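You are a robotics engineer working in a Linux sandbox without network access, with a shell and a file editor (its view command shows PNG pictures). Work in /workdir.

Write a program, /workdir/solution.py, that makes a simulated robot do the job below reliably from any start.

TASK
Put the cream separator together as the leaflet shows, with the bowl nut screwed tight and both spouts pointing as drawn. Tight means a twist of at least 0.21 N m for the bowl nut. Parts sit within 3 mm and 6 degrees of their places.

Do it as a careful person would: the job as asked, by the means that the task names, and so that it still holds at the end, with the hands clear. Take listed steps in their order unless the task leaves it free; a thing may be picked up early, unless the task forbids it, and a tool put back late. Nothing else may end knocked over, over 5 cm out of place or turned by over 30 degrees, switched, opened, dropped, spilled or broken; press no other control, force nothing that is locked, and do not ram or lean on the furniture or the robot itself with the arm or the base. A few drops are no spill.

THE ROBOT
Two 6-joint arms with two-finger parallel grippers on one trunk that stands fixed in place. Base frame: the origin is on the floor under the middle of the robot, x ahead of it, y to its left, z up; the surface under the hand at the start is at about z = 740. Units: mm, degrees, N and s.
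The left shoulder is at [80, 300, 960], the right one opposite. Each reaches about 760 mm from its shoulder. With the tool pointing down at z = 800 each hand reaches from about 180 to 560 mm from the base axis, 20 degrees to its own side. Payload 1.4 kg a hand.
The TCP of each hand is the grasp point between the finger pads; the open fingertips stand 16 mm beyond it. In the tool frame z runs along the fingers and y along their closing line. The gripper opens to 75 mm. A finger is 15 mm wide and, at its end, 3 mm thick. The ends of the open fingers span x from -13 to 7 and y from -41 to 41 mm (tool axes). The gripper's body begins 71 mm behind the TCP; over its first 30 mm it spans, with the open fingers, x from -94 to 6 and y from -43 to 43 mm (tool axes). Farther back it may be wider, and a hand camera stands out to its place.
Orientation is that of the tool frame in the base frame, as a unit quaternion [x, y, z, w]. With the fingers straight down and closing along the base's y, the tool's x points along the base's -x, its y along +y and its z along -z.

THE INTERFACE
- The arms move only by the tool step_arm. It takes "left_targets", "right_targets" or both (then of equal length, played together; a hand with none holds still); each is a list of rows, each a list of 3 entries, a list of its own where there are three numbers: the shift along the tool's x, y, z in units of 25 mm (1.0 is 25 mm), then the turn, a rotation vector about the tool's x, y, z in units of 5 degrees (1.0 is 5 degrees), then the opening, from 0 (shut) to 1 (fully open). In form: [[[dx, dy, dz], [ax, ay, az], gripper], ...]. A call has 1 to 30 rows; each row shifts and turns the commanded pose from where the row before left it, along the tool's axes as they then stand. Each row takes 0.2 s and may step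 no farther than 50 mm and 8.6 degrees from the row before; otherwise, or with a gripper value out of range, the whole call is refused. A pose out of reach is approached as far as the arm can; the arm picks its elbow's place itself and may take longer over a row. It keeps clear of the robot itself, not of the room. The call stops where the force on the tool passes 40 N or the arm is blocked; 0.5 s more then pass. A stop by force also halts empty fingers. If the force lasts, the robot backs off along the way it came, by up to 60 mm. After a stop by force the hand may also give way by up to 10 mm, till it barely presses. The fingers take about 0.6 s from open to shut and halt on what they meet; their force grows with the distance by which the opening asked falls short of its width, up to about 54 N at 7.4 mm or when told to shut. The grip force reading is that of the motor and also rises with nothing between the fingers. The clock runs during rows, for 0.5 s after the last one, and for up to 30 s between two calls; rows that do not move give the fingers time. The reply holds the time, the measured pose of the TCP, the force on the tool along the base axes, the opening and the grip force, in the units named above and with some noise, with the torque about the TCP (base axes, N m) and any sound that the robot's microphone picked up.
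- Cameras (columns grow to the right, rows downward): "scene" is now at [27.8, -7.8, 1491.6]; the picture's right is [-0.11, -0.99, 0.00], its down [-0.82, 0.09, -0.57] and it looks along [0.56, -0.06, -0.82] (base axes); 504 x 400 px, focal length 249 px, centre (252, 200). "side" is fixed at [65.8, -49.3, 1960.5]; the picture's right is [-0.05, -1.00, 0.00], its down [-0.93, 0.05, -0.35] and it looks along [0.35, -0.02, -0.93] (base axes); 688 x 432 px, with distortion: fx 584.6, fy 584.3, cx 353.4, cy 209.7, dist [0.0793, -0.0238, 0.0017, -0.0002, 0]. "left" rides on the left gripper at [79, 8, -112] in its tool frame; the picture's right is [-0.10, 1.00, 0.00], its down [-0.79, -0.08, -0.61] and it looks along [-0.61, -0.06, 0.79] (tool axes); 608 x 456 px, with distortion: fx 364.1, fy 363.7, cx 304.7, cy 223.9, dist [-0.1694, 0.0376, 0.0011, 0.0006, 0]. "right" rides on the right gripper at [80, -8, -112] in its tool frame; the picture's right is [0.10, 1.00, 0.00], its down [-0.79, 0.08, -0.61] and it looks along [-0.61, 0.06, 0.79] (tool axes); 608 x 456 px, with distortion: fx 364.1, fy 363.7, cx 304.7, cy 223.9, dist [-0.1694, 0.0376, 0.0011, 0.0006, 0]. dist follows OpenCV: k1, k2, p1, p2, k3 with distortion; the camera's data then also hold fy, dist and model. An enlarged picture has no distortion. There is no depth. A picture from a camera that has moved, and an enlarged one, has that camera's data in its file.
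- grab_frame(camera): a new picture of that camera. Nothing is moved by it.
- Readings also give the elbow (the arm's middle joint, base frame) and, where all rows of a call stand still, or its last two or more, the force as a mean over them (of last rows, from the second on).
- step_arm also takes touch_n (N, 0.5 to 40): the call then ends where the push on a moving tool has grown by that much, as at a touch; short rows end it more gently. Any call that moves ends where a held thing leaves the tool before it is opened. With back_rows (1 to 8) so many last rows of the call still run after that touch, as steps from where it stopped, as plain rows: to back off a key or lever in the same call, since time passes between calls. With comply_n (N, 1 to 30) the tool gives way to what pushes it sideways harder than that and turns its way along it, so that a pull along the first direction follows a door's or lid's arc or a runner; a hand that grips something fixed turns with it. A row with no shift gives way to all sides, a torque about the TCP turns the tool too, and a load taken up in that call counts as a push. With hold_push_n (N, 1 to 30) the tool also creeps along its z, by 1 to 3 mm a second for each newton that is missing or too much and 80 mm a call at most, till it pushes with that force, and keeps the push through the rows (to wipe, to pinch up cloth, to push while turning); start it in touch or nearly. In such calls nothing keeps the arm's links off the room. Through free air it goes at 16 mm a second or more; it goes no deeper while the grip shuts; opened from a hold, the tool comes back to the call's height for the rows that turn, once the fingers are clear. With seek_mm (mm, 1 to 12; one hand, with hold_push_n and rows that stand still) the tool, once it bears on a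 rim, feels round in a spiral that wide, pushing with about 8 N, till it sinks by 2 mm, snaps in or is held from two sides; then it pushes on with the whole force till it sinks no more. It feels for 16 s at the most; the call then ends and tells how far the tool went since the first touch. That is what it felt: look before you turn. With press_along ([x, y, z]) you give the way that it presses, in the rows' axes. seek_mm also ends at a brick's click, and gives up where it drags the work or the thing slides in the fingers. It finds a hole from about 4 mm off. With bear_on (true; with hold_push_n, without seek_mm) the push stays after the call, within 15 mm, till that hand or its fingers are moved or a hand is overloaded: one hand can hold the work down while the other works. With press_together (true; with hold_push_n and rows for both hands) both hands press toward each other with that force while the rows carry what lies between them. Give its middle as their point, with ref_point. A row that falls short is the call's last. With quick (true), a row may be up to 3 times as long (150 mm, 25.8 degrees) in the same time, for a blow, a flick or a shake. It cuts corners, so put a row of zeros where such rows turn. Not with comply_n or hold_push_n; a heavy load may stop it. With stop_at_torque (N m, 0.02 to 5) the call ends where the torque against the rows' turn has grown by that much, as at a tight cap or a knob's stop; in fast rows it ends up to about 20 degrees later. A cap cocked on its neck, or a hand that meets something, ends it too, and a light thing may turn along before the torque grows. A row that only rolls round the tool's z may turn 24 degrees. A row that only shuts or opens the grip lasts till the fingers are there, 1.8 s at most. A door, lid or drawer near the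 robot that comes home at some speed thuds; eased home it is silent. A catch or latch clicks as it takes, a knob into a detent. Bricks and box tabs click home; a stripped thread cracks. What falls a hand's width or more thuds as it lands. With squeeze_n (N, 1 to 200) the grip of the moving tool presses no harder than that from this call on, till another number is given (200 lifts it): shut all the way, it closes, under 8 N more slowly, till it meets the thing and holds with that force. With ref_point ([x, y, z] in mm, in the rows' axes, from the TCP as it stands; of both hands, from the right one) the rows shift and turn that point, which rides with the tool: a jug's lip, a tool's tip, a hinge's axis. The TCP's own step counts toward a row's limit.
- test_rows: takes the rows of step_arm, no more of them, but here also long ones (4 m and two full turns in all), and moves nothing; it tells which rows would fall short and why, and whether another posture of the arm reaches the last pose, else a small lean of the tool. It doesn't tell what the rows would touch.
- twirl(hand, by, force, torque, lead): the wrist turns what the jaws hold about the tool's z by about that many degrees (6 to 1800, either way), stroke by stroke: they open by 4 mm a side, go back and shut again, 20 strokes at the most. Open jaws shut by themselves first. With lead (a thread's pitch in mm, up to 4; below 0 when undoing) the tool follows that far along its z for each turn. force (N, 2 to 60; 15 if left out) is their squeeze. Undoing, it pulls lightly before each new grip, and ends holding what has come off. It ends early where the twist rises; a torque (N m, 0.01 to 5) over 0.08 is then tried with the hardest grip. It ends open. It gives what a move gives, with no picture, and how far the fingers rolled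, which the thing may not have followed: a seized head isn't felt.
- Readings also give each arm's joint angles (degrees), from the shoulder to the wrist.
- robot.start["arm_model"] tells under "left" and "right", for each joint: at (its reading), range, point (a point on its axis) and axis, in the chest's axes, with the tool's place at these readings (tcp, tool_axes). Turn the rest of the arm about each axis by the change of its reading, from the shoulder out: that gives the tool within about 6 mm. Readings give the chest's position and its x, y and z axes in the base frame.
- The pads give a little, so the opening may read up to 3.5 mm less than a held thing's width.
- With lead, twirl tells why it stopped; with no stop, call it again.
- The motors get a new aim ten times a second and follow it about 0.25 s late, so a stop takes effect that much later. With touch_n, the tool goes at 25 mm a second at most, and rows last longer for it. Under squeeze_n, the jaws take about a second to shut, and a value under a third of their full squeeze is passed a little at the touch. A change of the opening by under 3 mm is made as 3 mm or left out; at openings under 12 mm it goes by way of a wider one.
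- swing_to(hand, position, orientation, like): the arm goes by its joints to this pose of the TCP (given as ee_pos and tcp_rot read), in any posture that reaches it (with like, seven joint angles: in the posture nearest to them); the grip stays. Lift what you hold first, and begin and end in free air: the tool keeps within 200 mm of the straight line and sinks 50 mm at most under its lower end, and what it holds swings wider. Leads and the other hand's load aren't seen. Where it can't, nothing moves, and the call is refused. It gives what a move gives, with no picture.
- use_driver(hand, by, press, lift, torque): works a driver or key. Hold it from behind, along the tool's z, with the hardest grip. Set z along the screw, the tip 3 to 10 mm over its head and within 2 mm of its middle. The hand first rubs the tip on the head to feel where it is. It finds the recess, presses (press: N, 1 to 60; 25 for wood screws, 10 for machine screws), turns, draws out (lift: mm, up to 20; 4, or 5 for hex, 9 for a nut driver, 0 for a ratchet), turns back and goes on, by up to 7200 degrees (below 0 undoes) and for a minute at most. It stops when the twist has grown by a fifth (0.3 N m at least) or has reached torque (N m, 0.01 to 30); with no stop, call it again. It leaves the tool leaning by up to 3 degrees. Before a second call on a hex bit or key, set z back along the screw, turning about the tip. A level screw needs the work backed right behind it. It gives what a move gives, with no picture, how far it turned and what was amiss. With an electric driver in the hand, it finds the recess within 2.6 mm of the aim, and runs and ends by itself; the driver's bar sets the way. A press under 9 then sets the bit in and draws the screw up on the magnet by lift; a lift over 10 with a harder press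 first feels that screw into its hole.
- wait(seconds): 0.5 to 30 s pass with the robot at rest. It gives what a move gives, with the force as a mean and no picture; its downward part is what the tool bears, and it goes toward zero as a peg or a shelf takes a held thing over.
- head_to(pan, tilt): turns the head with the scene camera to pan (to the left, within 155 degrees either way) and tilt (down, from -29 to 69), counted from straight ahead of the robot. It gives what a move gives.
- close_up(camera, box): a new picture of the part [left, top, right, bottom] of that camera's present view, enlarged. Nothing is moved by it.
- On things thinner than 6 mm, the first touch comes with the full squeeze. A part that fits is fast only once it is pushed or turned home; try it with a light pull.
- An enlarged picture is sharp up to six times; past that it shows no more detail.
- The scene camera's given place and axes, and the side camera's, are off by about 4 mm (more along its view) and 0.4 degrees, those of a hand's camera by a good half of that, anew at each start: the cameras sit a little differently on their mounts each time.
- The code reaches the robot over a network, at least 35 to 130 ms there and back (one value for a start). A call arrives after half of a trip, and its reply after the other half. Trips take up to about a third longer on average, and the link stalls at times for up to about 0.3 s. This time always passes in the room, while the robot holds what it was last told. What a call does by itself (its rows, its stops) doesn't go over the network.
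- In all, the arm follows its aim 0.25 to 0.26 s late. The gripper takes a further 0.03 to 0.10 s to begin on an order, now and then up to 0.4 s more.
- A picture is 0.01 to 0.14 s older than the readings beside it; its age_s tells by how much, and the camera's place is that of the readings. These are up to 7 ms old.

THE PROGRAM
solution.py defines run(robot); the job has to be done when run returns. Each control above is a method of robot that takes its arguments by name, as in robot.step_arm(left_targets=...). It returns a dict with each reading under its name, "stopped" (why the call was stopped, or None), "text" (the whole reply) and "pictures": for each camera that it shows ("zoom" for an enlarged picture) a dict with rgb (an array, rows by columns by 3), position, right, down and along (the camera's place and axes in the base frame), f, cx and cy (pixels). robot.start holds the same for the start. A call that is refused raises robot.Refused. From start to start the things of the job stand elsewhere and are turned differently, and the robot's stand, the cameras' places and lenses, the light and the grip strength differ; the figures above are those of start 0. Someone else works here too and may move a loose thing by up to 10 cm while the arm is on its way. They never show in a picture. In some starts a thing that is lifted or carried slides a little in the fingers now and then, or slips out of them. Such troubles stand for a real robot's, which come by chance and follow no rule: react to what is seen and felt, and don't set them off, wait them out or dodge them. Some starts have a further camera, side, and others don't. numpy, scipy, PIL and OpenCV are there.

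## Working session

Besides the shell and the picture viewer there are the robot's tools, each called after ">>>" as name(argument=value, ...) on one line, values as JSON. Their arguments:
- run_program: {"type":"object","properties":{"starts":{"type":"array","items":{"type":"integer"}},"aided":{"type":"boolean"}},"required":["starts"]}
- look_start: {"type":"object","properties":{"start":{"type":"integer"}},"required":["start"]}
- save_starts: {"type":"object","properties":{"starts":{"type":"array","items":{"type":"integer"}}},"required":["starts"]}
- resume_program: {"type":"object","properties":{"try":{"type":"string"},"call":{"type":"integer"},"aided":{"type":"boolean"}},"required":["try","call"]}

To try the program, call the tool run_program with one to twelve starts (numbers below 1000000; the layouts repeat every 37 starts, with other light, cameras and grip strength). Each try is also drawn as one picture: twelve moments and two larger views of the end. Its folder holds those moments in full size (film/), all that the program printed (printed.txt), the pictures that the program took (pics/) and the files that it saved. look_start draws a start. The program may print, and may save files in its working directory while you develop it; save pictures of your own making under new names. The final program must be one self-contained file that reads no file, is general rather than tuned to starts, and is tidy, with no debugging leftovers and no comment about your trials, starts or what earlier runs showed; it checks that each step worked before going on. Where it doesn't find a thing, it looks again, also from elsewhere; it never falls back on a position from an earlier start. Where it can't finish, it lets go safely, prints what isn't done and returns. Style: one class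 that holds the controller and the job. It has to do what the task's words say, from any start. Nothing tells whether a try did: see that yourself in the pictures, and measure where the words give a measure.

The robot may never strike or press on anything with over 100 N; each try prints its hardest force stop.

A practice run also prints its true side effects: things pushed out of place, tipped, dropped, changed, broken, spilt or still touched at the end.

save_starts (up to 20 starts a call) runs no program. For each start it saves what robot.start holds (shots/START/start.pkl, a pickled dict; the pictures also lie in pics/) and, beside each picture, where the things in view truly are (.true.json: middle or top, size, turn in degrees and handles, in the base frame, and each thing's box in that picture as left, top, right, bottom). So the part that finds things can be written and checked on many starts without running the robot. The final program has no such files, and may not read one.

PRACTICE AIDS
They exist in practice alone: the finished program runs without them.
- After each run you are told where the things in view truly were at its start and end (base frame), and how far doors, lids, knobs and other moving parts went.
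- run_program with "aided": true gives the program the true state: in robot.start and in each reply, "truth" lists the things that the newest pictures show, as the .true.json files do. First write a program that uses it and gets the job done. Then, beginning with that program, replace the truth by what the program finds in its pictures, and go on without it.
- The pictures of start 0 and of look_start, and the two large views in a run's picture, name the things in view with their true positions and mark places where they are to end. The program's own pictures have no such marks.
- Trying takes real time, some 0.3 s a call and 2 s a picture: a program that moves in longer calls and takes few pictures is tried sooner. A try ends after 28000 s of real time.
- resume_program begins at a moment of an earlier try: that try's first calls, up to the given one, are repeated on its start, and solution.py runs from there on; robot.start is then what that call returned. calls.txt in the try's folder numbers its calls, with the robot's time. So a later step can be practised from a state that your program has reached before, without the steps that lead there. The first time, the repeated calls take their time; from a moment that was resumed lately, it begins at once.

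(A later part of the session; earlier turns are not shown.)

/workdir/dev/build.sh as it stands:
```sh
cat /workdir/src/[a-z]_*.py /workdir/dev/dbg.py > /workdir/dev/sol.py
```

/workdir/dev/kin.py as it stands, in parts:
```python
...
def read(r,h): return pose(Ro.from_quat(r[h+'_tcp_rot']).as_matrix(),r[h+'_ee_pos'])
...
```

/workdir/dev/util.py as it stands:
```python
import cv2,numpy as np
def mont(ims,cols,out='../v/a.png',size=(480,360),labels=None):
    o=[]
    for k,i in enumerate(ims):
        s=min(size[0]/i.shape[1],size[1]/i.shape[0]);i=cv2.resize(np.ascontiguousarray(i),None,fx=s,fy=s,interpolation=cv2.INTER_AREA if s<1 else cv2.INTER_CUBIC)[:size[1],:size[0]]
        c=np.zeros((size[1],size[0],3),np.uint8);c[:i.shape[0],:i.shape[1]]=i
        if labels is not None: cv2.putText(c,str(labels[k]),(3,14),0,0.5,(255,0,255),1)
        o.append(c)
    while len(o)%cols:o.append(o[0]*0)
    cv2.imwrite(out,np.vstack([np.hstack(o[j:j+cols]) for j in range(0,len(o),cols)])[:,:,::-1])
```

```bash
cd /workdir; cat src/g_move.py src/h_plan.py; cat dev/dbg.py dev/r2.py
```

```text
    # -------------------------------------------------------------- moving

    def solve(self, hand, tool):
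        """The joint readings at which the tool truly has a pose; None beyond the arm's range."""
        arm = self.arms[hand]
        angles = inverse(hand, inv(self.root(hand)) @ tool)
        if angles is None:
            return None
        angles = angles - arm.zero.value - arm.slack.value
        angles = angles - (FLEX + arm.sag.value) * gravity(chain(hand, angles))
        return angles if room(angles) > -4 else None

    def clearance(self, hand, path, opening, load=None, ignore=()):
        """For each posture, the least gap between the hand with its load and all else, up to 40 mm."""
        frames = np.array([self.true_chain(hand, angles, gravity(chain(hand, angles))) for angles in path])
        balls = hand_balls(hand, opening)
        if load is not None:
            skin = apply(placed(load), np.vstack([surface(load.form, 120), *load.form.blocks]))
            balls = np.r_[balls, np.c_[skin, np.zeros(len(skin))]]
        points = np.concatenate([np.array([apply(tool, balls[:, :3]) for tool in frames[:, -1]]), frames[:, 3:4, :3, 3]], 1)
        radii = np.tile(np.r_[balls[:, 3], 45], (len(path), 1))
        gaps = np.minimum(np.where(radii > 5, points[..., 2] - radii - TABLE, 40), 40)
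        for thing in without(self.things + self.fixtures, *ignore):
            if not thing.hand:
                local = apply(inv(placed(thing)), points)
                near = norm(local - thing.form.middle, axis=2) < thing.form.bound + radii + gaps
                if near.any():
                    gaps[near] = np.minimum(gaps[near], distance(thing.form, local[near]) - radii[near])
        return gaps.min(1)

    def rows(self, hand, path):
        """The rows that lead the command through joint postures, none of them too long."""
        rows, last = [], forward(hand, self.arms[hand].command)
        for tool in (forward(hand, angles) for angles in path):
            count = int(max(norm((tool - last)[:3, 3]) / 48, norm(rotvec(inv(last) @ tool)) / 8.4)) + 1
            for between in [blend(last, tool, (i + 1) / count) for i in range(count)]:
                step, last = inv(last) @ between, between
                rows.append([(step[:3, 3] / 25).tolist(), (rotvec(step) / 5).tolist(), self.arms[hand].opening / SPAN])
        return rows

    def send(self, hand, path, **options):
        """Command joint postures in turn. A stop on the way is a trouble."""
        arm = self.arms[hand]
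        rows, before, start = self.rows(hand, path), arm.command, arm.angles
        for first in range(0, len(rows), 30):
            self.reply = self.robot.step_arm(**{hand + "_targets": rows[first:first + 30]}, **options)
            if self.reply["stopped"]:
                break
        arm.angles, arm.command = read_joints(self.reply, hand), np.array(path[-1])
        self.track_friction(arm, np.diff([before, *path], axis=0), arm.angles - start)
        if self.reply["stopped"]:
            arm.command, arm.play = arm.angles.copy(), np.zeros(6)
            if "left the tool" in self.reply["stopped"]:
                self.forget(self.held(hand))
            raise Trouble(self.reply["stopped"])

    @staticmethod
    def track_friction(arm, commanded, moved):
        """Note how far the command leads each joint within its friction, and on which side its gears bear."""
        moves = []
        for step in commanded:
            play = np.clip(arm.play + step, -STICTION, STICTION)
            moves.append(step - play + arm.play)
            arm.play = play
        moves[0] = moves[0] + moved - sum(moves)
        for move in moves:
            arm.lash = np.clip(arm.lash + move / 0.2, -1, 1)
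        arm.play = np.where(abs(moves[-1]) > 0.12, np.sign(moves[-1]) * STICTION, arm.play)

    def follow(self, hand, path):
        """Move the joints by as much as a path does, taking up their friction where they reverse."""
        arm = self.arms[hand]
        origin, play, commands = arm.command - arm.play - path[0], arm.play, []
        for last, angles in zip(path, path[1:]):
            play = np.clip(play + 8 * STICTION * (angles - last), -STICTION, STICTION)
            commands.append(origin + angles + play)
        self.send(hand, commands)

    def trace(self, hand, tools):
        path = [self.solve(hand, tool) for tool in tools]
        if any(angles is None for angles in path):
            raise Trouble("a pose is out of reach")
        self.follow(hand, path)

    def line(self, hand, goal, step=8.0):
        """Move the tool straight to a pose."""
        self.trace(hand, straight(self.tool(hand), goal, step))

    def carry(self, thing, places):
        """Move a held part through poses, the first of them its present one."""
        self.trace(thing.hand, [place @ inv(placed(thing)) for place in places])

    def settle(self, hand, goal, point, tolerance=0.7, tries=10):
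        """Edge a point of the tool up to its goal, each time with the few joints that help most. Returns what is left."""
        arm, weights = self.arms[hand], np.array([1.5, 1.5, 1, 1, 1, 0.7])
        masks, spent = grid(*[(0, 1)] * 6), np.zeros(3)
        for _ in range(tries):
            tool = self.tool(hand)
            error = np.r_[rotvec(goal @ inv(tool)), apply(goal, point) - apply(tool, point)]
            if norm(error[3:5]) < tolerance and abs(error[5]) < 1.5 * tolerance and norm(error[:3]) < max(1, tolerance):
                break
            frames = chain(hand, arm.angles)
            slope = jacobian(frames, apply(frames[-1], point))
            slopes = slope * weights[:, None] * masks[:, None]
            moves = np.linalg.solve(slopes.mT @ slopes + 0.15 * np.eye(6), (slopes.mT @ (error * weights))[..., None])
            costs = (((slopes @ moves)[..., 0] - error * weights) ** 2).sum(1)
            moves = moves[..., 0]
            move = 0.8 * moves[np.argmin(costs + (0.15 * moves**2 + 0.04 * masks + 0.08 * (moves * arm.play < 0)).sum(1))]
            self.send(hand, [arm.command + move + (move != 0) * (np.sign(move) * STICTION - arm.play)])
            spent += slope[3:] @ move - apply(self.tool(hand), point) + apply(tool, point)
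            if norm(spent) > 10:
                break
        return apply(goal, point) - apply(self.tool(hand), point)

    def travel(self, hand, goal):
        """Go to a posture by the joints, rising as far as it takes to stay clear of everything."""
        if goal is None:
            raise Trouble("a pose is out of reach")
        arm, routes = self.arms[hand], []
        for stiffness, height in product((9, 0.5), (0, 880, 930, 980, 1030, 1080, 1130, 1180)):
            path = paced(hand, [arm.angles, *(lifted(hand, end, height, stiffness) for end in (arm.angles, goal)), goal])
            gaps = self.clearance(hand, path, max(arm.opening, self.reply[hand + "_opening"]), self.held(hand))
            routes.append((len(path) + ((40 - gaps) ** 3).sum() / 300, len(routes), path))
            if gaps.min() > 35:
                break
        self.follow(hand, min(routes)[2])
        arm.slack = self.fresh_slack()
        if self.held(hand) is None:
            arm.command = arm.angles + np.clip(arm.command - arm.angles, -STICTION - 0.3, STICTION + 0.3)

    def parked(self, hand):
        return abs(self.arms[hand].angles - PARK[hand]).max() < 6

    def park(self, hand):
        if not self.parked(hand):
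            self.arms[hand].opening = SPAN
            self.travel(hand, PARK[hand])

    def held(self, hand):
        return next((thing for thing in self.things if thing.hand == hand), None)

    def forget(self, thing):
        self.things, self.stack = without(self.things, thing), without(self.stack, thing)

    def work_fingers(self, hand, opening, force=200):
        """Open or shut the fingers and wait until they stand still."""
        arm = self.arms[hand]
        arm.opening = float(opening)
        for _ in range(5):
            before = self.reply[hand + "_opening"]
            self.send(hand, [arm.command], squeeze_n=force)
            if min(abs(self.reply[hand + "_opening"] - np.array([before, opening]))) < 0.7:
                break
        return self.reply[hand + "_opening"]

    # -------------------------------------------------------------- planning

    def seat(self, kind):
        """Where the foot of the next part of a kind belongs: on the axis, drawn toward that of the topmost cup."""
        below = sum(thing.kind == kind for thing in self.stack)
        cup_offset = spot([thing for thing in self.stack if thing.form.radius > 50][-1]) - spot(self.base)
        return spot(self.base) + cup_offset * (0.7, 0.7, 0) + (HANDLING[kind].seat + 3 * below) * UP

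    def amiss(self, thing):
        """The turn that would point a spout as drawn."""
        heading = thing.way.heading
        return 0 if heading is None else wrap(yaw(placed(self.base)) + heading - yaw(self.where(thing)))

    def goal(self, thing, plan, height=None):
        """The pose in which a plan leaves a part on the stack, or the same at another height over the table."""
        foot = self.seat(thing.kind) + thing.way.drop * UP
        return pose(np.r_[foot[:2], TABLE + height] if height else foot, yaw(plan.place) * UP)

    def effort(self, hand, tools):
        """How awkward the poses are for the arm, and its postures there."""
        path = []
        for tool in tools:
            path.append(self.solve(hand, tool))
            if path[-1] is None or room(path[-1]) < 0 or path[-1][2] > 60 or spare_reach(path[-1]) < 2:
                return np.inf, path
        return max((angles[5] / 70) ** 2 + 2 * np.exp(-room(angles) / 5) + 4 * np.exp(-spare_reach(angles) / 15) for angles in path), path

    def crowding(self, path, hand, thing, least):
        """How tight the hand's room is at these postures, with its fingers open round a part."""
        gap = self.clearance(hand, path, thing.way.opening, ignore=[thing]).min()
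        bulky = thing.kind in POINTED or lean(placed(thing)) > 10
        if gap < least or bulky and self.clearance(hand, path, thing.way.opening).min() < least - 4:
            return np.inf
        return 5 * np.exp((least - gap) / 6)

    def takes(self, thing, hand, tilt, side, cramped):
        """The headings from which a hand reaches a part where it is."""
        for heading in range(-180, 180, 5 if cramped else 10):
            tool = grasp(thing.way, placed(thing), heading, tilt, side)
            shallow, slope = sunk(thing.way, tool), abs(tool[2, 1])
            if shallow < 6.5 and slope < 0.4:
                effort, path = self.effort(hand, approach(thing.way, tool, cramped))
                stale = sum((old.hand, old.side) == (hand, side) and abs(old.heading - heading) < 25 for old in self.tried)
                if effort < np.inf:
                    yield Record(cost=effort + shallow + 6 * slope + 1.5 * stale, heading=heading, path=path, tool=inv(placed(thing)) @ tool)

    def puts(self, thing, hand, tilt, side, foot, fitting):
        """The poses in which a hand can let go of a part at a foot. A toppled one may be left tipped or lying."""
        turn, safe, tips = fitting * self.amiss(thing), safe_tip(thing.form), [0]
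        if not fitting and lean(placed(thing)) > 40:
            tips = [0, safe / 3, 2 * safe / 3, safe] * int(safe > 0) + [LYING.get(thing.kind, 90)]
        for tip, heading in product(tips, range(-180, 180, 10)):
            place = tipped(thing.form, foot, heading, np.copysign(tip, tilt))
            tool = grasp(thing.way, place, heading + turn, tilt, side)
            fall = sunk(thing.way, tool)
            effort, path = self.effort(hand, delivery(thing.way, raised(tool, fall), foot, fitting))
            if tip >= 90:
                effort += 25 + 20 * abs(place[:3, 2] @ unit((foot - SHOULDER[hand]) * (1, 1, 0)) + 0.35)
            if effort < np.inf and fall < 50:
                yield Record(cost=effort + tip / 20 + fall / 5, heading=heading, path=path, place=place @ pose(turn=turn * UP))

    def options(self, thing, foot, fitting, cramped):
        """The pairs of a take and a put with the same grasp, and their costs so far."""
        way, facing = thing.way, yaw(placed(thing))
        first, last = way.tilts if fitting else (-180, 175) if lean(placed(thing)) > 40 else (-15, way.tilts[1])
        for hand, tilt, side in product(HANDS, range(first, last + 1, 5), (1, -1) if way.wall else (0,)):
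            takes = list(self.takes(thing, hand, tilt, side, cramped))
            for put, take in product(self.puts(thing, hand, tilt, side, foot, fitting) if takes else (), takes):
                amiss = fitting and way.heading is not None and abs(wrap(put.heading - take.heading))
                yield Record(cost=take.cost + put.cost + min(((tilt - 20) / 20) ** 2, 6.5) + 5 * (amiss > 0) + amiss / 30,
                             hand=hand, tilt=tilt, side=side, heading=take.heading, tool=take.tool, fitting=fitting, cramped=cramped,
                             place=put.place @ pose(turn=(facing + put.heading - take.heading) * UP), paths=(take.path, put.path))

    def best_option(self, thing, free_spot=None):
        """The best way to take a part to its seat, or else to a free spot where it can be gripped anew."""
        fitting = free_spot is None
        foot = self.seat(thing.kind) + thing.way.drop * UP if fitting else free_spot
        for cramped in (False, True):
            best, tight = Record(cost=np.inf), {}
            for option in sorted(self.options(thing, foot, fitting, cramped), key=lambda option: option.cost):
                if option.cost > best.cost - 0.5:
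                    break
                for path, least in zip(option.paths, (-2 if cramped else 2, -4 if fitting else 0)):
                    if id(path) not in tight and option.cost < np.inf:
                        tight[id(path)] = self.crowding(path, option.hand, thing, least)
                    option.cost += tight.get(id(path), 0)
                best = min(best, option, key=lambda option: option.cost)
            if best.cost < np.inf:
                return best
        return None

    def free_spots(self, thing):
        """Empty pegs for an upright disc and bare table for other parts, the handiest first."""
        if thing.kind == "disc" and lean(self.where(thing)) <= 40:
            spots = [foot for rack in self.things if rack.kind == "rack" for foot in apply(placed(rack), PEGS + PERCH["disc"] * UP)]
            others, margin = self.loose(), 5
        else:
            spots = apply(placed(self.base), grid(range(-140, 141, 40), range(-400, 401, 40), [0]))
            others, margin = without(self.things, thing), 50
        spots = [foot for foot in spots if all(
            distance(other.form, apply(inv(placed(other)), [foot + 10 * UP])) > thing.form.radius + margin for other in others)]
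        return sorted(spots, key=lambda foot: norm(abs(foot[:2]) - (440, 230)) + 0.3 * norm(foot - self.where(thing)[:3, 3]))

    def plan(self, thing):
        plan, known = self.best_option(thing), placed(thing)
        for foot in [] if plan else self.free_spots(thing)[:8]:
            self.believe(thing, pose(foot, yaw(known) * UP))
            onward = lean(known) > 40 or self.best_option(thing)
            self.believe(thing, known)
            plan = onward and self.best_option(thing, foot)
            if plan:
                break
        if not plan:
            raise Trouble("there is no way to grip it")
        return plan

    def revise(self, thing, plan):
        """Keep a plan within reach of a part that has shifted in the fingers: turn it otherwise, or set it aside."""
        others = [] if self.on_axis(thing) else [(pose(foot), False) for foot in self.free_spots(thing)[:8]]
        for (place, fitting), turn in product([(plan.place, plan.fitting)] + others, sorted(steps(180, 10), key=abs)):
            place = swung(place, place[:3, 3], turn)
            path = [self.solve(thing.hand, tool) for tool in delivery(thing.way, place @ inv(placed(thing)), place[:3, 3], fitting)]
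            if all(angles is not None for angles in path) and self.clearance(thing.hand, path, thing.way.opening).min() > -9:
                plan.place, plan.fitting = place, fitting
                return

    def handiest(self, opening, variants, poses):
        """The hand and the variant whose poses are the easiest to reach and the clearest of all else."""
        def cost(pair):
            effort, path = self.effort(pair[0], poses(pair[1]))
            return effort if effort == np.inf else effort + np.exp(-self.clearance(pair[0], path, opening) / 3).sum()

        return min(product(HANDS, variants), key=cost)


import pickle,time,traceback,glob,io,os,weakref,zlib
class Limit(Exception):pass
np.set_printoptions(precision=1,suppress=True,linewidth=200)
class Pic(np.ndarray):pass
class Prox:
    def __init__(s,r,n=0):s.r=r;s.n=n;s.limit=n+1700;s.start=r.start;s.Refused=r.Refused
    def __getattr__(s,k):
        def f(**a):
            if s.n>s.limit:s.limit+=40;raise Limit()
            try:o=getattr(s.r,k)(**a)
            finally:s.n+=1
            for c,l in o.get('pictures',{}).items():l['n']=s.n+1;l['cam']=c;l['truth']=o.get('truth')
            return o
        return f
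class Pk(pickle.Pickler):
    def persistent_id(s,o):
        if isinstance(o,np.ndarray) and o.dtype==np.uint8 and o.ndim==3:return ('rgb',o.shape)
        if isinstance(o,Record) and hasattr(o,'stops') and o is HANDLING[o.kind]:return ('way',o.kind)
        if isinstance(o,Record) and hasattr(o,'hulls'):return ('form',[k for k in SHAPES if SHAPES[k] is o][0])
class Up(pickle.Unpickler):
    def persistent_load(s,p):return np.broadcast_to(np.uint8(0),p[1]) if p[0]=='rgb' else (HANDLING if p[0]=='way' else SHAPES)[p[1]]
def snaps(d):
    f=open(d+'/snap.pkl','rb');o=[]
    while True:
        try:o.append(pickle.load(f))
        except Exception:return o
def thaw(A,b):
    d=Up(io.BytesIO(zlib.decompress(b) if b[0]==120 else b)).load();A.__dict__.update(d[0]);A.cache={};return d[1]
def fmt(x):
    if isinstance(x,Record):
        if hasattr(x,'kind'):return x.kind
        if hasattr(x,'tilt'):return '%s t%d s%d h%d y%.0f c%.1f%s%s'%(x.hand[0],x.tilt,x.side,x.heading,yaw(x.place),x.cost,' cr'*x.cramped,'' if x.fitting else ' relay %s lean %.0f'%(x.place[:3,3],lean(x.place)))
        if hasattr(x,'lens'):return 'pic%s'%x.lens.get('n')
    if isinstance(x,np.ndarray) and x.shape==(4,4):return str(x[:3,3])
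    if isinstance(x,float):return '%.2f'%x
    return str(x)
class Dbg(Assembler):
    def __init__(s,robot,n=0):
        s.f=open('log.txt','w');s.sf=open('snap.pkl','wb');s.depth=0;super().__init__(Prox(robot,n))
    def log(s,*a):print('#%d %.0fs'%(s.robot.n,s.reply['time_s'])+' '*s.depth,*map(fmt,a),file=s.f,flush=True)
    def snap(s,tag,*extra):
        if s.first_view:s.first_view.marks=[]
        d={k:v for k,v in s.__dict__.items() if k not in('robot','f','sf','cache','depth')};b=io.BytesIO();Pk(b).dump((d,extra));pickle.dump((s.robot.n,tag,zlib.compress(b.getvalue())),s.sf);s.sf.flush()
    def rel(s,t):
        w=s.where(t);return '%s lean %s'%(w[:3,3]-spot(s.base),np.degrees(w[:2,2]))
    def ft(s,h):return 'F%s T%s o%.1f'%(np.array(s.reply[h+'_ft_force']),s.reply[h+'_ft_torque'],s.reply[h+'_opening'])
    def close_view(s,*a):
        v=super().close_view(*a)
        pickle.dump((s.robot.n,v.lens.get('truth'),[t.kind for t in s.things if t.hand]),open('truth.pkl','ab'));v.lens['truth']=None
        return v
    was=None
    def track(s,views,t,*a,**k):
        s.snap('pre',[Record(**dict(v.__dict__,marks=[])) for v in views],t,a,k);s.was=s.where(t);return super().track(views,t,*a,**k)
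    def shown(s,*a):
        s.sc=super().shown(*a);return s.sc
    def confirm(s,views,t,*a):
        try:return super().confirm(views,t,*a)
        finally:
            d=s.where(t);w=d if s.was is None else s.was;s.was=None
            s.log('  see',t,views[-1],' '.join('%.2f'%x for x in s.sc),s.rel(t),*([] if w is d else ['d',(d-w)[:3,3],'%.0f'%norm(rotvec(d@inv(w)))]),*(['amiss %.1f'%s.amiss(t)] if t.kind in POINTED else []))
            s.snap('fit',[Record(**dict(v.__dict__,marks=[])) for v in views],t)
    def tumble(s,views,*a):
        s.snap('tumble',[Record(**dict(v.__dict__,marks=[])) for v in views],*a);t0=time.process_time();r=super().tumble(views,*a);t=r[1]
        s.log('  tumble',views[-1],r[0],apply(placed(t),t.form.middle),'lean %.0f dir %.0f cpu %.0f'%(lean(placed(t)),bearing(placed(t)[:,2]),time.process_time()-t0));return r
    def suspects(s,v,k):
        v.camera=='scene' and cv2.imwrite('table%d.png'%s.robot.n,v.lens['rgb'][...,::-1]);s.snap('suspects',v,k);return super().suspects(v,k)
    def calibrate(s,v):
        cv2.imwrite('first.png',v.lens['rgb'][...,::-1]);return super().calibrate(v)
    def look_at_stack(s,t):
        a=[s.tool(h) for h in HANDS];r=super().look_at_stack(t);c=s.seat(t.kind)
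        s.log('  stack',*[apply(s.tool(h)@inv(x),c)-c for h,x in zip(HANDS,a)],*['%s %s%s'%(x.kind[:2],(spot(x)-spot(s.base))[:2],' %.1f'%s.amiss(x) if x.kind in POINTED else '') for x in s.stack[1:] if HANDLING[x.kind].play]);return r
    def settle(s,h,g,p,*a,**k):
        n=s.robot.n
        try:return super().settle(h,g,p,*a,**k)
        finally:s.log('  settle',s.robot.n-n,apply(g,p)-apply(s.tool(h),p),rotvec(g@inv(s.tool(h))))
    def trace(s,h,tools,**k):
        try:return super().trace(h,tools,**k)
        finally:
            if s.inside in('lower',):s.log('  at',s.rel(s.held(h)) if s.held(h) else '%.1f'%bearing(s.tool(h)[:,1]),s.ft(h))
    inside=None
    def send(s,h,path,**k):
        a=s.arms[h];b=(a.command,a.angles,a.play)
        try:return super().send(h,path,**k)
        finally:
            pickle.dump((s.robot.n,s.inside,h,*b,np.array(path),a.angles,s.reply[h+'_ft_force'],s.reply[h+'_ft_torque'],s.reply[h+'_opening'],bool(s.held(h))),open('send.pkl','ab'))
            x=[l for l in s.reply['text'].split('\n') if not l.startswith(('time_s','left','right','chest','head','stopped')) and 'so far' not in l]
            if x:s.log('TEXT',x)
            if s.inside=='press_home':s.log('  push',s.rel(s.held(h)) if s.held(h) else '',s.ft(h))
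def spy(name):
    def f(s,*a,**k):
        if name=='install':s.snap('install',*a)
        quiet=name in('work_fingers','sweep','plan','accept')
        if not quiet:s.log(name,*a)
        s.depth+=1;o=s.inside;s.inside=name;r='EXC'
        try:r=getattr(Assembler,name)(s,*a,**k);return r
        except Exception as e:
            if not hasattr(e,'seen'):e.seen=1;s.log('!!',name,repr(e)[:200])
            raise
        finally:
            s.depth-=1;s.inside=o
            if quiet:s.log(name,*a,'->',r,*([s.ft(a[0])] if name=='sweep' else []))
            elif r is not None and not isinstance(r,str):s.log(name,'->',r)
    setattr(Dbg,name,f)
for n in 'install grip press_home put_on set_aside align lower let_go accept screw_down tighten search recover work_fingers sweep plan aim centre tuck_in inspect'.split():
    if hasattr(Assembler,n):spy(n)
def resume(robot,d,n):
    A=Dbg(robot,n);thaw(A,[b for m,t,b in snaps('/workdir/runs/'+d) if m==n][-1])
    A.first_view.lens['rgb']=cv2.imread('/workdir/runs/%s/first.png'%d)[...,::-1].copy();cv2.imwrite('first.png',A.first_view.lens['rgb'][...,::-1]);return A
def run(robot):
    A=resume(robot,*RES) if RES else Dbg(robot)
    try:
        if not RES:A.survey();A.log('missing',A.missing(),spot(A.base),bearing(placed(A.base)[:,0]))
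        for k in PARTS[len(A.stack)-1:UPTO]:
            if k=='disc' and 'FORCES' in globals():HANDLING[k].force=FORCES[(len(A.stack)+int(spot(A.base)[0]*10))%len(FORCES)]
            A.install(k)
        A.clear_hands();A.snap('parked')
        if UPTO>30:A.check_spouts()
        A.close_view('scene',A.seat('plug')+30*UP,40)
    except Exception:A.log(traceback.format_exc())
    A.snap('end');print('fitted',len(A.stack)-1)
```

>>> run_program(starts=[33,34,35,36])

```text
start 33: the program ran to its end; ended at 1413 s after 1060 calls; force stops 0; side effects: none; picture: runs/028_start33/film.png
truly, at the start (base frame, mm): bowl bottom middle [492.0, -229.0, 780.0], turned -95.0 degrees; rubber ring middle [494.0, -349.0, 751.0], turned -79.0 degrees; distributor cone middle [574.0, -379.0, 759.0], turned 5.0 degrees; cone disc middle [307.0, -251.0, 768.0], turned -88.0 degrees; cone disc middle [309.0, -333.0, 768.0], turned -88.0 degrees; cone disc middle [312.0, -415.0, 768.0], turned -88.0 degrees; cone disc middle [314.0, -497.0, 768.0], turned -88.0 degrees; cone disc middle [389.0, -249.0, 768.0], turned -88.0 degrees; cone disc middle [391.0, -331.0, 768.0], turned -88.0 degrees; cone disc middle [396.0, -495.0, 768.0], turned -88.0 degrees; necked disc middle [393.0, -413.0, 773.0], turned -88.0 degrees; bowl hood middle [614.0, -279.0, 769.0], turned -120.0 degrees; milk spout middle [676.0, 124.0, 769.0], turned 76.0 degrees; cream spout middle [351.0, 338.0, 757.0], turned -76.0 degrees; float chamber middle [360.0, 97.0, 761.0], turned -18.0 degrees; float middle [318.0, -155.0, 753.0], turned 16.0 degrees
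truly, at the end (base frame, mm): bowl bottom middle [500.0, -70.0, 886.0], turned -97.0 degrees; rubber ring middle [499.0, -70.0, 853.0], turned -11.0 degrees; distributor cone middle [500.0, -71.0, 882.0], turned 36.0 degrees; cone disc middle [501.0, -71.0, 887.0], turned -112.0 degrees; cone disc middle [500.0, -71.0, 884.0], turned -41.0 degrees; cone disc middle [501.0, -71.0, 881.0], turned -88.0 degrees; cone disc middle [500.0, -71.0, 878.0], turned -32.0 degrees; cone disc middle [501.0, -70.0, 875.0], turned -80.0 degrees; cone disc middle [501.0, -71.0, 872.0], turned -86.0 degrees; cone disc middle [501.0, -71.0, 869.0], turned -39.0 degrees; necked disc middle [500.0, -71.0, 895.0], turned -50.0 degrees; bowl hood middle [500.0, -71.0, 884.0], turned -104.0 degrees; milk spout middle [501.0, -38.0, 874.0], turned 90.0 degrees; cream spout middle [502.0, -105.0, 914.0], turned -89.0 degrees; float chamber middle [501.0, -72.0, 945.0], turned -37.0 degrees; float middle [502.0, -74.0, 947.0], turned -2.0 degrees
The separator is put together.

start 34: the program ran to its end; ended at 3701 s after 1788 calls; force stops 0; side effects: none; picture: runs/028_start34/film.png
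truly, at the start (base frame, mm): bowl bottom middle [551.0, -392.0, 780.0], turned 53.0 degrees; rubber ring middle [514.0, -242.0, 751.0], turned -62.0 degrees; distributor cone middle [399.0, -508.0, 759.0], turned 77.0 degrees; cone disc middle [327.0, -137.0, 768.0], turned -90.0 degrees; cone disc middle [327.0, -219.0, 768.0], turned -90.0 degrees; cone disc middle [327.0, -301.0, 768.0], turned -90.0 degrees; cone disc middle [327.0, -383.0, 768.0], turned -90.0 degrees; cone disc middle [409.0, -137.0, 768.0], turned -90.0 degrees; cone disc middle [409.0, -219.0, 768.0], turned -90.0 degrees; cone disc middle [409.0, -383.0, 768.0], turned -90.0 degrees; necked disc middle [409.0, -301.0, 773.0], turned -90.0 degrees; bowl hood middle [552.0, -110.0, 769.0], turned 22.0 degrees; milk spout middle [648.0, 198.0, 769.0], turned 179.0 degrees; cream spout middle [343.0, 431.0, 757.0], turned 174.0 degrees; float chamber middle [343.0, 251.0, 761.0], turned 40.0 degrees; float middle [479.0, 178.0, 753.0], turned -158.0 degrees
truly, at the end (base frame, mm): bowl bottom middle [500.0, 30.0, 886.0], turned 84.0 degrees; rubber ring middle [499.0, 30.0, 853.0], turned -23.0 degrees; distributor cone middle [500.0, 30.0, 882.0], turned 136.0 degrees; cone disc middle [500.0, 30.0, 887.0], turned -70.0 degrees; cone disc middle [500.0, 30.0, 881.0], turned -62.0 degrees; cone disc middle [501.0, 30.0, 884.0], turned -135.0 degrees; cone disc middle [500.0, 29.0, 878.0], turned -104.0 degrees; cone disc middle [499.0, 29.0, 875.0], turned -80.0 degrees; cone disc middle [500.0, 29.0, 872.0], turned -40.0 degrees; cone disc middle [500.0, 29.0, 869.0], turned -52.0 degrees; necked disc middle [500.0, 30.0, 895.0], turned -106.0 degrees; bowl hood middle [500.0,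 29.0, 884.0], turned -97.0 degrees; milk spout middle [497.0, 64.0, 880.0], turned 94.0 degrees; cream spout middle [503.0, -5.0, 912.0], turned -86.0 degrees; float chamber middle [499.0, 26.0, 950.0], turned -10.0 degrees; float middle [501.0, 24.0, 951.0], turned -87.0 degrees
Stopped: float: it is not to be found. Not done: float, tank, plug, the last check of the spouts

start 35: the program ran to its end; ended at 1424 s after 1039 calls; force stops 1, the hardest at 40 N; side effects: none; picture: runs/028_start35/film.png
truly, at the start (base frame, mm): bowl bottom middle [556.0, -180.0, 780.0], turned -62.0 degrees; rubber ring middle [440.0, -275.0, 751.0], turned -99.0 degrees; distributor cone middle [447.0, -502.0, 759.0], turned -60.0 degrees; cone disc middle [269.0, -184.0, 768.0], turned -94.0 degrees; cone disc middle [263.0, -265.0, 768.0], turned -94.0 degrees; cone disc middle [257.0, -347.0, 768.0], turned -94.0 degrees; cone disc middle [252.0, -429.0, 768.0], turned -94.0 degrees; cone disc middle [351.0, -189.0, 768.0], turned -94.0 degrees; cone disc middle [345.0, -271.0, 768.0], turned -94.0 degrees; cone disc middle [334.0, -435.0, 768.0], turned -94.0 degrees; necked disc middle [339.0, -353.0, 773.0], turned -94.0 degrees; bowl hood middle [555.0, -354.0, 769.0], turned 24.0 degrees; milk spout middle [632.0, 129.0, 769.0], turned -150.0 degrees; cream spout middle [369.0, 335.0, 757.0], turned -96.0 degrees; float chamber middle [343.0, 139.0, 761.0], turned 84.0 degrees; float middle [304.0, -42.0, 753.0], turned -17.0 degrees
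truly, at the end (base frame, mm): bowl bottom middle [450.0, -20.0, 886.0], turned -37.0 degrees; rubber ring middle [450.0, -20.0, 853.0], turned -143.0 degrees; distributor cone middle [450.0, -20.0, 882.0], turned 6.0 degrees; cone disc middle [451.0, -20.0, 878.0], turned -65.0 degrees; cone disc middle [450.0, -19.0, 881.0], turned -65.0 degrees; cone disc middle [451.0, -19.0, 884.0], turned -148.0 degrees; cone disc middle [450.0, -20.0, 887.0], turned 17.0 degrees; cone disc middle [450.0, -20.0, 869.0], turned -82.0 degrees; cone disc middle [450.0, -19.0, 872.0], turned -103.0 degrees; cone disc middle [450.0, -20.0, 875.0], turned -39.0 degrees; necked disc middle [450.0, -19.0, 895.0], turned -13.0 degrees; bowl hood middle [451.0, -20.0, 884.0], turned 32.0 degrees; milk spout middle [451.0, 13.0, 874.0], turned 89.0 degrees; cream spout middle [450.0, -52.0, 914.0], turned -90.0 degrees; float chamber middle [451.0, -19.0, 945.0], turned 60.0 degrees; float middle [451.0, -18.0, 947.0], turned -27.0 degrees
The separator is put together.

start 36: the program ran to its end; ended at 1388 s after 1037 calls; force stops 0; side effects: none; picture: runs/028_start36/film.png
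truly, at the start (base frame, mm): bowl bottom middle [360.0, -18.0, 780.0], turned -13.0 degrees; rubber ring middle [532.0, -179.0, 751.0], turned -93.0 degrees; distributor cone middle [660.0, -149.0, 759.0], turned 77.0 degrees; cone disc middle [346.0, -122.0, 768.0], turned -95.0 degrees; cone disc middle [339.0, -204.0, 768.0], turned -95.0 degrees; cone disc middle [331.0, -285.0, 768.0], turned -95.0 degrees; cone disc middle [324.0, -367.0, 768.0], turned -95.0 degrees; cone disc middle [428.0, -129.0, 768.0], turned -95.0 degrees; cone disc middle [420.0, -211.0, 768.0], turned -95.0 degrees; cone disc middle [406.0, -374.0, 768.0], turned -95.0 degrees; necked disc middle [413.0, -292.0, 773.0], turned -95.0 degrees; bowl hood middle [572.0, -308.0, 769.0], turned 129.0 degrees; milk spout middle [608.0, 248.0, 769.0], turned 176.0 degrees; cream spout middle [398.0, 573.0, 757.0], turned 32.0 degrees; float chamber middle [363.0, 282.0, 761.0], turned -53.0 degrees; float middle [633.0, -8.0, 753.0], turned 162.0 degrees
truly, at the end (base frame, mm): bowl bottom middle [500.0, 80.0, 886.0], turned 24.0 degrees; rubber ring middle [501.0, 79.0, 853.0], turned -127.0 degrees; distributor cone middle [500.0, 80.0, 882.0], turned 91.0 degrees; cone disc middle [501.0, 79.0, 878.0], turned -72.0 degrees; cone disc middle [501.0, 80.0, 881.0], turned -60.0 degrees; cone disc middle [501.0, 80.0, 884.0], turned -120.0 degrees; cone disc middle [501.0, 79.0, 887.0], turned -99.0 degrees; cone disc middle [500.0, 79.0, 869.0], turned -75.0 degrees; cone disc middle [501.0, 79.0, 872.0], turned -29.0 degrees; cone disc middle [501.0, 79.0, 875.0], turned -50.0 degrees; necked disc middle [501.0, 79.0, 895.0], turned -107.0 degrees; bowl hood middle [501.0, 80.0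, 884.0], turned 168.0 degrees; milk spout middle [501.0, 113.0, 874.0], turned 88.0 degrees; cream spout middle [500.0, 47.0, 914.0], turned -90.0 degrees; float chamber middle [500.0, 80.0, 945.0], turned -77.0 degrees; float middle [500.0, 79.0, 947.0], turned 151.0 degrees
The separator is put together.
```

View /workdir/runs/028_start34/film.png

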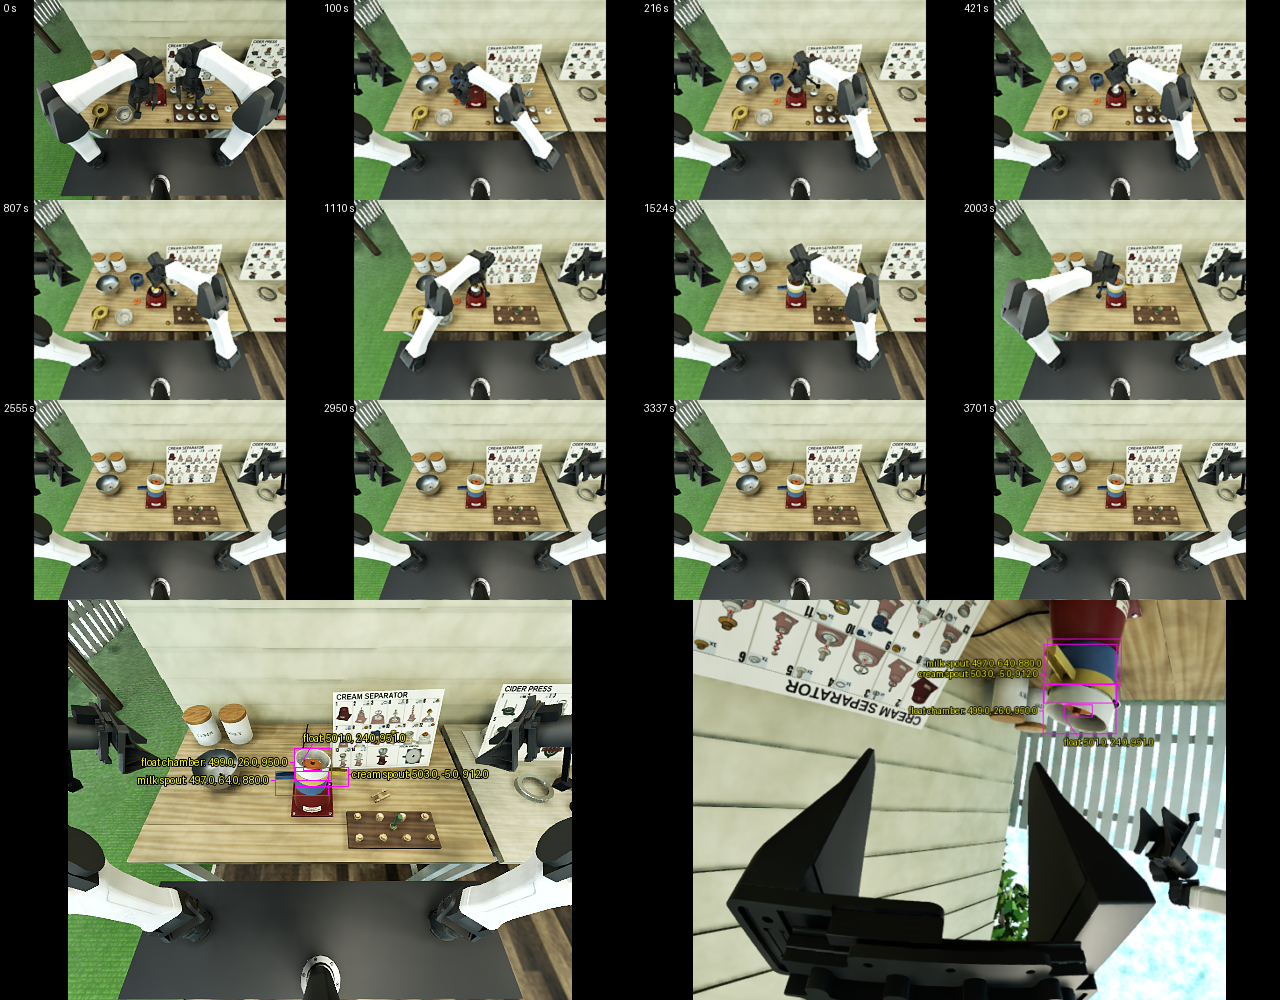

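```bash
cd /workdir; cp solution.py /workdir/dev/sol_028.py; cp -r src src_028; ls runs/028_start34; ls runs/028_start34/pics | wc -l; cat runs/028_start34/printed.txt; sed -n 1,5p runs/028_start34/calls.txt; wc runs/028_start34/calls.txt
```

```text
calls.txt
film
film.png
pics
printed.txt
solution.py
958
Stopped: float: it is not to be found. Not done: float, tank, plug, the last check of the spouts
1 3.8 s step_arm
2 7.6 s step_arm
3 8.7 s head_to
4 8.7 s grab_frame
5 8.8 s close_up
 1788  7152 39444 runs/028_start34/calls.txt
```

```bash
cd /workdir/runs/028_start34; ls film; python - <<'E'
import json,glob,re
L=open('calls.txt').read().split('\n')
fs=sorted(glob.glob('pics/*.png'))
print(fs[:3],fs[-3:],len(fs))
pc=[l for l in L if 'close_up' in l or 'grab' in l]
print(len(pc))
for i,(l,f) in enumerate(zip(pc,[f for f in fs if not f.startswith('pics/000')])):
    t=float(l.split()[1])
    if 880<t<1700: print(l.split()[:2],f[5:],end='; ')
E
cat /workdir/dev/off.py | head -50
```

```text
00_0s.png
01_100s.png
02_216s.png
03_421s.png
04_807s.png
05_1110s.png
06_1524s.png
07_2003s.png
08_2555s.png
09_2950s.png
10_3337s.png
11_3701s.png
['pics/000_left.png', 'pics/000_right.png', 'pics/000_scene.png'] ['pics/994_zoom.png', 'pics/995_zoom.png', 'pics/997_zoom.png'] 479
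475
['638', '885.9'] 1515_zoom.png; ['641', '892.7'] 1516_zoom.png; ['642', '892.8'] 1517_zoom.png; ['647', '898.0'] 1518_zoom.png; ['648', '898.0'] 1519_zoom.png; ['658', '910.2'] 1520_zoom.png; ['659', '910.3'] 1521_zoom.png; ['661', '916.1'] 1522_zoom.png; ['662', '916.2'] 1524_zoom.png; ['667', '922.7'] 1526_zoom.png; ['668', '922.8'] 1527_zoom.png; ['675', '937.0'] 1528_zoom.png; ['676', '937.1'] 1530_zoom.png; ['686', '954.1'] 1531_zoom.png; ['687', '954.2'] 1543_zoom.png; ['698', '971.5'] 1545_zoom.png; ['699', '971.6'] 1546_zoom.png; ['706', '986.5'] 1551_zoom.png; ['707', '986.5'] 1552_zoom.png; ['715', '1002.0'] 1557_zoom.png; ['716', '1002.1'] 1558_zoom.png; ['723', '1016.2'] 1578_zoom.png; ['724', '1016.3'] 1579_zoom.png; ['733', '1032.5'] 158_zoom.png; ['734', '1032.5'] 1598_zoom.png; ['745', '1050.5'] 1599_zoom.png; ['746', '1050.5'] 159_zoom.png; ['754', '1065.8'] 1603_zoom.png; ['755', '1065.9'] 1604_zoom.png; ['762', '1080.5'] 1605_zoom.png; ['763', '1080.5'] 1606_zoom.png; ['771', '1095.4'] 1607_zoom.png; ['772', '1095.5'] 1608_zoom.png; ['779', '1109.8'] 1609_scene.png; ['780', '1109.9'] 1610_zoom.png; ['790', '1126.8'] 1611_zoom.png; ['791', '1126.9'] 1612_zoom.png; ['799', '1142.2'] 1613_zoom.png; ['800', '1142.3'] 1614_zoom.png; ['808', '1157.6'] 1615_zoom.png; ['809', '1157.7'] 1616_zoom.png; ['842', '1188.1'] 1617_zoom.png; ['843', '1188.1'] 1619_zoom.png; ['864', '1211.6'] 1621_zoom.png; ['882', '1228.0'] 1623_zoom.png; ['884', '1234.1'] 1625_zoom.png; ['885', '1234.2'] 1626_zoom.png; ['889', '1241.5'] 1627_zoom.png; ['890', '1241.5'] 1629_zoom.png; ['907', '1258.0'] 1630_zoom.png; ['908', '1258.1'] 1639_zoom.png; ['910', '1266.7'] 163_zoom.png; ['919', '1276.3'] 1640_zoom.png; ['921', '1283.5'] 1642_zoom.png; ['922', '1283.5'] 1643_zoom.png; ['927',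 '1289.8'] 1647_zoom.png; ['928', '1289.9'] 1648_zoom.png; ['939', '1301.7'] 1649_scene.png; ['940', '1301.8'] 164_zoom.png; ['942', '1309.1'] 1650_zoom.png; ['955', '1321.7'] 1651_zoom.png; ['957', '1327.5'] 1652_zoom.png; ['958', '1327.5'] 1653_zoom.png; ['977', '1345.8'] 1654_zoom.png; ['978', '1345.9'] 1655_zoom.png; ['980', '1351.6'] 1656_zoom.png; ['989', '1361.9'] 1657_zoom.png; ['991', '1366.6'] 1659_zoom.png; ['992', '1366.7'] 1661_zoom.png; ['1001', '1376.7'] 1664_right.png; ['1002', '1376.8'] 1666_right.png; ['1021', '1399.5'] 1668_right.png; ['1022', '1399.5'] 1671_right.png; ['1040', '1419.1'] 1673_right.png; ['1041', '1419.2'] 1675_right.png; ['1061', '1441.9'] 1677_right.png; ['1062', '1442.0'] 1680_right.png; ['1065', '1452.1'] 1684_left.png; ['1066', '1452.2'] 1686_left.png; ['1080', '1467.5'] 1688_left.png; ['1081', '1468.1'] 1690_zoom.png; ['1082', '1468.2'] 1692_zoom.png; ['1090', '1477.5'] 1695_left.png; ['1091', '1477.5'] 1697_left.png; ['1102', '1492.7'] 1700_left.png; ['1103', '1492.7'] 1702_left.png; ['1123', '1514.4'] 1704_left.png; ['1124', '1514.5'] 1708_zoom.png; ['1143', '1536.8'] 1709_zoom.png; ['1144', '1536.9'] 1710_scene.png; ['1146', '1541.0'] 1711_zoom.png; ['1147', '1541.0'] 1712_zoom.png; ['1161', '1556.4'] 1713_zoom.png; ['1162', '1557.0'] 1714_zoom.png; ['1163', '1557.1'] 1715_zoom.png; ['1170', '1564.5'] 1716_zoom.png; ['1171', '1564.6'] 1717_zoom.png; ['1179', '1575.9'] 1718_zoom.png; ['1180', '1576.0'] 1720_right.png; ['1196', '1595.5'] 1722_right.png; ['1197', '1595.5'] 1724_right.png; ['1218', '1618.2'] 1726_right.png; ['1219', '1618.2'] 1728_right.png; ['1221', '1623.0'] 1731_right.png; ['1222', '1623.0'] 1733_right.png; ['1231', '1634.2'] 1736_right.png; ['1233', '1635.8'] 1739_left.png; ['1234', '1635.9'] 173_zoom.png; ['1241',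 '1644.8'] 1741_left.png; ['1242', '1644.9'] 1743_left.png; ['1247', '1651.3'] 1746_left.png; ['1248', '1651.4'] 1748_left.png; ['1267', '1671.3'] 174_zoom.png; ['1268', '1671.4'] 1750_left.png; ['1271', '1681.4'] 1752_left.png; ['1272', '1681.5'] 1754_left.png; ['1285', '1696.2'] 1758_zoom.png; ['1287', '1697.5'] 1759_zoom.png; ['1288', '1697.6'] 1760_scene.png; import os,pickle,time,glob
os.environ.get('NB') or os.system('sh /workdir/dev/build.sh')
from sol import *
from util import mont
np.set_printoptions(precision=2,suppress=True,linewidth=200)
TRUTH=pickle.load(open('/workdir/dev/truth.pkl','rb'))
NAMES={'bowl bottom':'bottom','rubber ring':'ring','distributor cone':'cone','cone disc':'disc','necked disc':'neck','bowl hood':'hood','milk spout':'milk','cream spout':'cream','float chamber':'chamber','float':'float','bowl nut':'nut','tank stopper':'plug','supply tank':'tank'}
def foot(t):
    c=np.array(t['centre'],float);c[2]=t['foot_top_z'][0]
    if 'spout' in t['name']:c-=33*rot(t['yaw']*UP)[:,0]
    return c
def fake(s):return Assembler(Record(start=pickle.load(open('/workdir/shots/%d/start.pkl'%(s%37),'rb'))))
def draw(A,view,things=None,k=1,marks=False,box=None):
    im=view.lens['rgb'];o=np.zeros(2)
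    if box is not None:
        box=np.maximum(np.array(box).astype(int),0);im=im[box[1]:box[3],box[0]:box[2]];o=box[:2]
    im=cv2.resize(im,None,fx=k,fy=k,interpolation=cv2.INTER_CUBIC);C=A.camera_frame(view)[0]
    ms=view.marks if marks else [A.edges_of(view,C,t,450) for t in (A.things if things is None else things)]
    for m in ms:
        if not m:continue
        P=project(view.lens,apply(A.seen_from(view,C,m.thing),m.points))
        for i,p in enumerate(P):cv2.circle(im,tuple((((p-o+.5)*k-.5)*16).astype(int).tolist()),14,(0,255,0) if not hasattr(m,'hits') or m.hits[i] else (255,0,255),-1,cv2.LINE_AA,4)
    return im
def crop(A,view,t,size=300,**k):
    C=A.camera_frame(view)[0];X=apply(A.seen_from(view,C,t),t.form.middle);p=project(view.lens,X);r=t.form.bound*1.1*view.lens['f']/X[2]
    return draw(A,view,k.pop('things',[t]),size/2/r,box=np.r_[p-r,p+r],**k)
def fingers(A):return [g for h in HANDS for g in A.arms[h].grip[:2]]
def poserr(A,s):
    P=[(spot(t)[:2],min((foot(x)[:2] for x in TRUTH[s%37] if NAMES[x['name']]==t.kind),key=lambda x:norm(x-spot(t)[:2]))) for t in A.things if t.kind in [NAMES[x['name']] for x in TRUTH[0]]]
    a,b=(np.array(P)@[1,1j]).T;k=np.polyfit(b-450,a-b,1);r=a-b-np.polyval(k,b-450)
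    return 'shift %.1f %.1f scale %.2f%% rot %.2f rms %.2f max %.2f'%(k[1].real,k[1].imag,100*k[0].real,57.3*k[0].imag,abs(r).std()+abs(r).mean()*0+np.sqrt((abs(r)**2).mean())*0,abs(r).max())
_S={}
def RD(d):return '/workdir/runs/%03d_start%d'%d if isinstance(d,tuple) else '/workdir/runs/'+d
_J={}
def pic(d,l):
    import json
    if d not in _J:_J[d]=[(f,json.load(open(f))) for f in sorted(glob.glob(RD(d)+'/pics/*.json')) if 'true' not in f]
    e,f=min((abs(j['f']-l['f'])+abs(j['cx']-l['cx'])+abs(j['cy']-l['cy'])+norm(np.array(j['position'])-l['position']),f) for f,j in _J[d])
    assert e<1,e
    l['rgb']=cv2.imread(f[:-4]+'png')[:,:,::-1].copy()
def at(d,n,tag='fit'):
    "state at picture n"
    if d not in _S:_S[d]=snaps(RD(d))
    A=Assembler.__new__(Assembler);x=thaw(A,[b for m,t,b in _S[d] if m==n-(tag in('fit','pre')) and t==tag][-1])
    if tag in('fit','pre'):
        for v in x[0]:pic(d,v.lens)
    return (A,*x)
def show(L,cols=2,size=(608,456),allthings=False):
    ims=[];lab=[]
    for d,n in L:
```

```bash
cd /workdir/dev; sed -n 50,80p off.py; grep -n "def mont" -A16 util.py; python - <<'E'
import cv2,glob
from util import mont
d='/workdir/runs/028_start34/pics/'
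ns=[884,885,889,890,907,908,921,922,927,928,939,940,957,958,977,978,991,992,1001,1002]
ims=[cv2.resize(cv2.imread(glob.glob(d+'%d_*.png'%n)[0])[...,::-1],(380,285)) for n in ns]
mont(ims,4,[str(n) for n in ns]) if True else 0
E
```

```text
    for d,n in L:
        A,V,t=at(d,n)
        for v in V:ims.append(draw(A,v,A.things if allthings else [t]));lab.append('%s %d %s'%(d,n,v.camera[0]))
    mont(ims,cols,size=size,labels=lab)
def loads(f):
    f=open(f,'rb');o=[]
    while True:
        try:o.append(pickle.load(f))
        except Exception:return o
def sends(d,lo=0,hi=1e9,pr=True):
    f=open(RD(d)+'/send.pkl','rb');o=[]
    while True:
        try:o.append(pickle.load(f))
        except Exception:break
    g=lambda v,k=1:' '.join('%.*f'%(k,x) for x in v)
    for n,ins,h,c0,a0,pl,path,a1,F,T,op,held in o:
        if pr and lo<=n<=hi:print(n,ins[:3],len(path),'dc',g(path[-1]-c0),'| res',g(path[-1]-a1),'| p',g(apply(forward(h,a1),(2,0,10))),'| F',g(F,0))
    return o
def tru(v,name):return [(t['centre'],t['foot_top_z']) for t in v.lens['truth'] if t['name']==name]
2:def mont(ims,cols,out='../v/a.png',size=(480,360),labels=None):
3-    o=[]
4-    for k,i in enumerate(ims):
5-        s=min(size[0]/i.shape[1],size[1]/i.shape[0]);i=cv2.resize(np.ascontiguousarray(i),None,fx=s,fy=s,interpolation=cv2.INTER_AREA if s<1 else cv2.INTER_CUBIC)[:size[1],:size[0]]
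6-        c=np.zeros((size[1],size[0],3),np.uint8);c[:i.shape[0],:i.shape[1]]=i
7-        if labels is not None: cv2.putText(c,str(labels[k]),(3,14),0,0.5,(255,0,255),1)
8-        o.append(c)
9-    while len(o)%cols:o.append(o[0]*0)
10-    cv2.imwrite(out,np.vstack([np.hstack(o[j:j+cols]) for j in range(0,len(o),cols)])[:,:,::-1])Traceback (most recent call last):
  File "<stdin>", line 5, in <module>
IndexError: list index out of range
```

```bash
cd /workdir/dev; ls ../runs/028_start34/pics | grep png | sort -n | awk -F_ '$1>800 && $1<1120' | tr '\n' ' '; sed -n '860,945p' ../runs/028_start34/calls.txt | awk '{printf "%s:%s:%s ", $1,$2,substr($4,1,2)}'
```

```text
805_zoom.png 806_zoom.png 813_zoom.png 814_zoom.png 822_zoom.png 823_zoom.png 831_zoom.png 832_zoom.png 842_zoom.png 843_zoom.png 851_zoom.png 852_zoom.png 860_zoom.png 861_zoom.png 895_zoom.png 896_zoom.png 917_zoom.png 935_zoom.png 938_zoom.png 939_zoom.png 943_zoom.png 944_zoom.png 961_zoom.png 962_zoom.png 964_zoom.png 973_zoom.png 975_zoom.png 976_zoom.png 981_zoom.png 982_zoom.png 994_zoom.png 995_zoom.png 997_zoom.png 1010_zoom.png 1012_zoom.png 1013_zoom.png 1032_zoom.png 1033_zoom.png 1035_zoom.png 1044_zoom.png 1046_zoom.png 1047_zoom.png 1057_zoom.png 1058_zoom.png 1077_zoom.png 1078_zoom.png 1096_zoom.png 1097_zoom.png 1117_zoom.png 1118_zoom.png 860:1203.8:st 861:1204.9:st 862:1206.7:st 863:1211.5:st 864:1211.6:cl 865:1213.4:st 866:1214.2:st 867:1215.0:st 868:1215.8:st 869:1216.5:st 870:1217.3:st 871:1218.1:st 872:1219.7:st 873:1220.5:st 874:1221.2:st 875:1222.0:st 876:1222.8:st 877:1223.6:st 878:1224.3:st 879:1225.3:st 880:1226.1:st 881:1227.9:st 882:1228.0:cl 883:1234.0:st 884:1234.1:cl 885:1234.2:cl 886:1237.2:st 887:1238.2:st 888:1241.4:st 889:1241.5:cl 890:1241.5:cl 891:1244.6:st 892:1245.4:st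 893:1246.2:st 894:1247.0:st 895:1247.8:st 896:1248.5:st 897:1249.3:st 898:1250.1:st 899:1250.9:st 900:1251.7:st 901:1252.4:st 902:1253.2:st 903:1254.0:st 904:1255.0:st 905:1256.2:st 906:1257.9:st 907:1258.0:cl 908:1258.1:cl 909:1266.7:st 910:1266.7:cl 911:1268.8:st 912:1269.7:st 913:1270.5:st 914:1271.9:st 915:1272.7:st 916:1273.7:st 917:1274.4:st 918:1276.2:st 919:1276.3:cl 920:1283.4:st 921:1283.5:cl 922:1283.5:cl 923:1286.8:st 924:1287.6:st 925:1288.4:st 926:1289.8:st 927:1289.8:cl 928:1289.9:cl 929:1293.1:st 930:1294.0:st 931:1294.8:st 932:1295.5:st 933:1296.3:st 934:1297.1:st 935:1297.9:st 936:1298.8:st 937:1300.0:st 938:1301.6:st 939:1301.7:cl 940:1301.8:cl 941:1309.0:st 942:1309.1:cl 943:1310.9:st 944:1311.6:st 945:1313.2:st 
```

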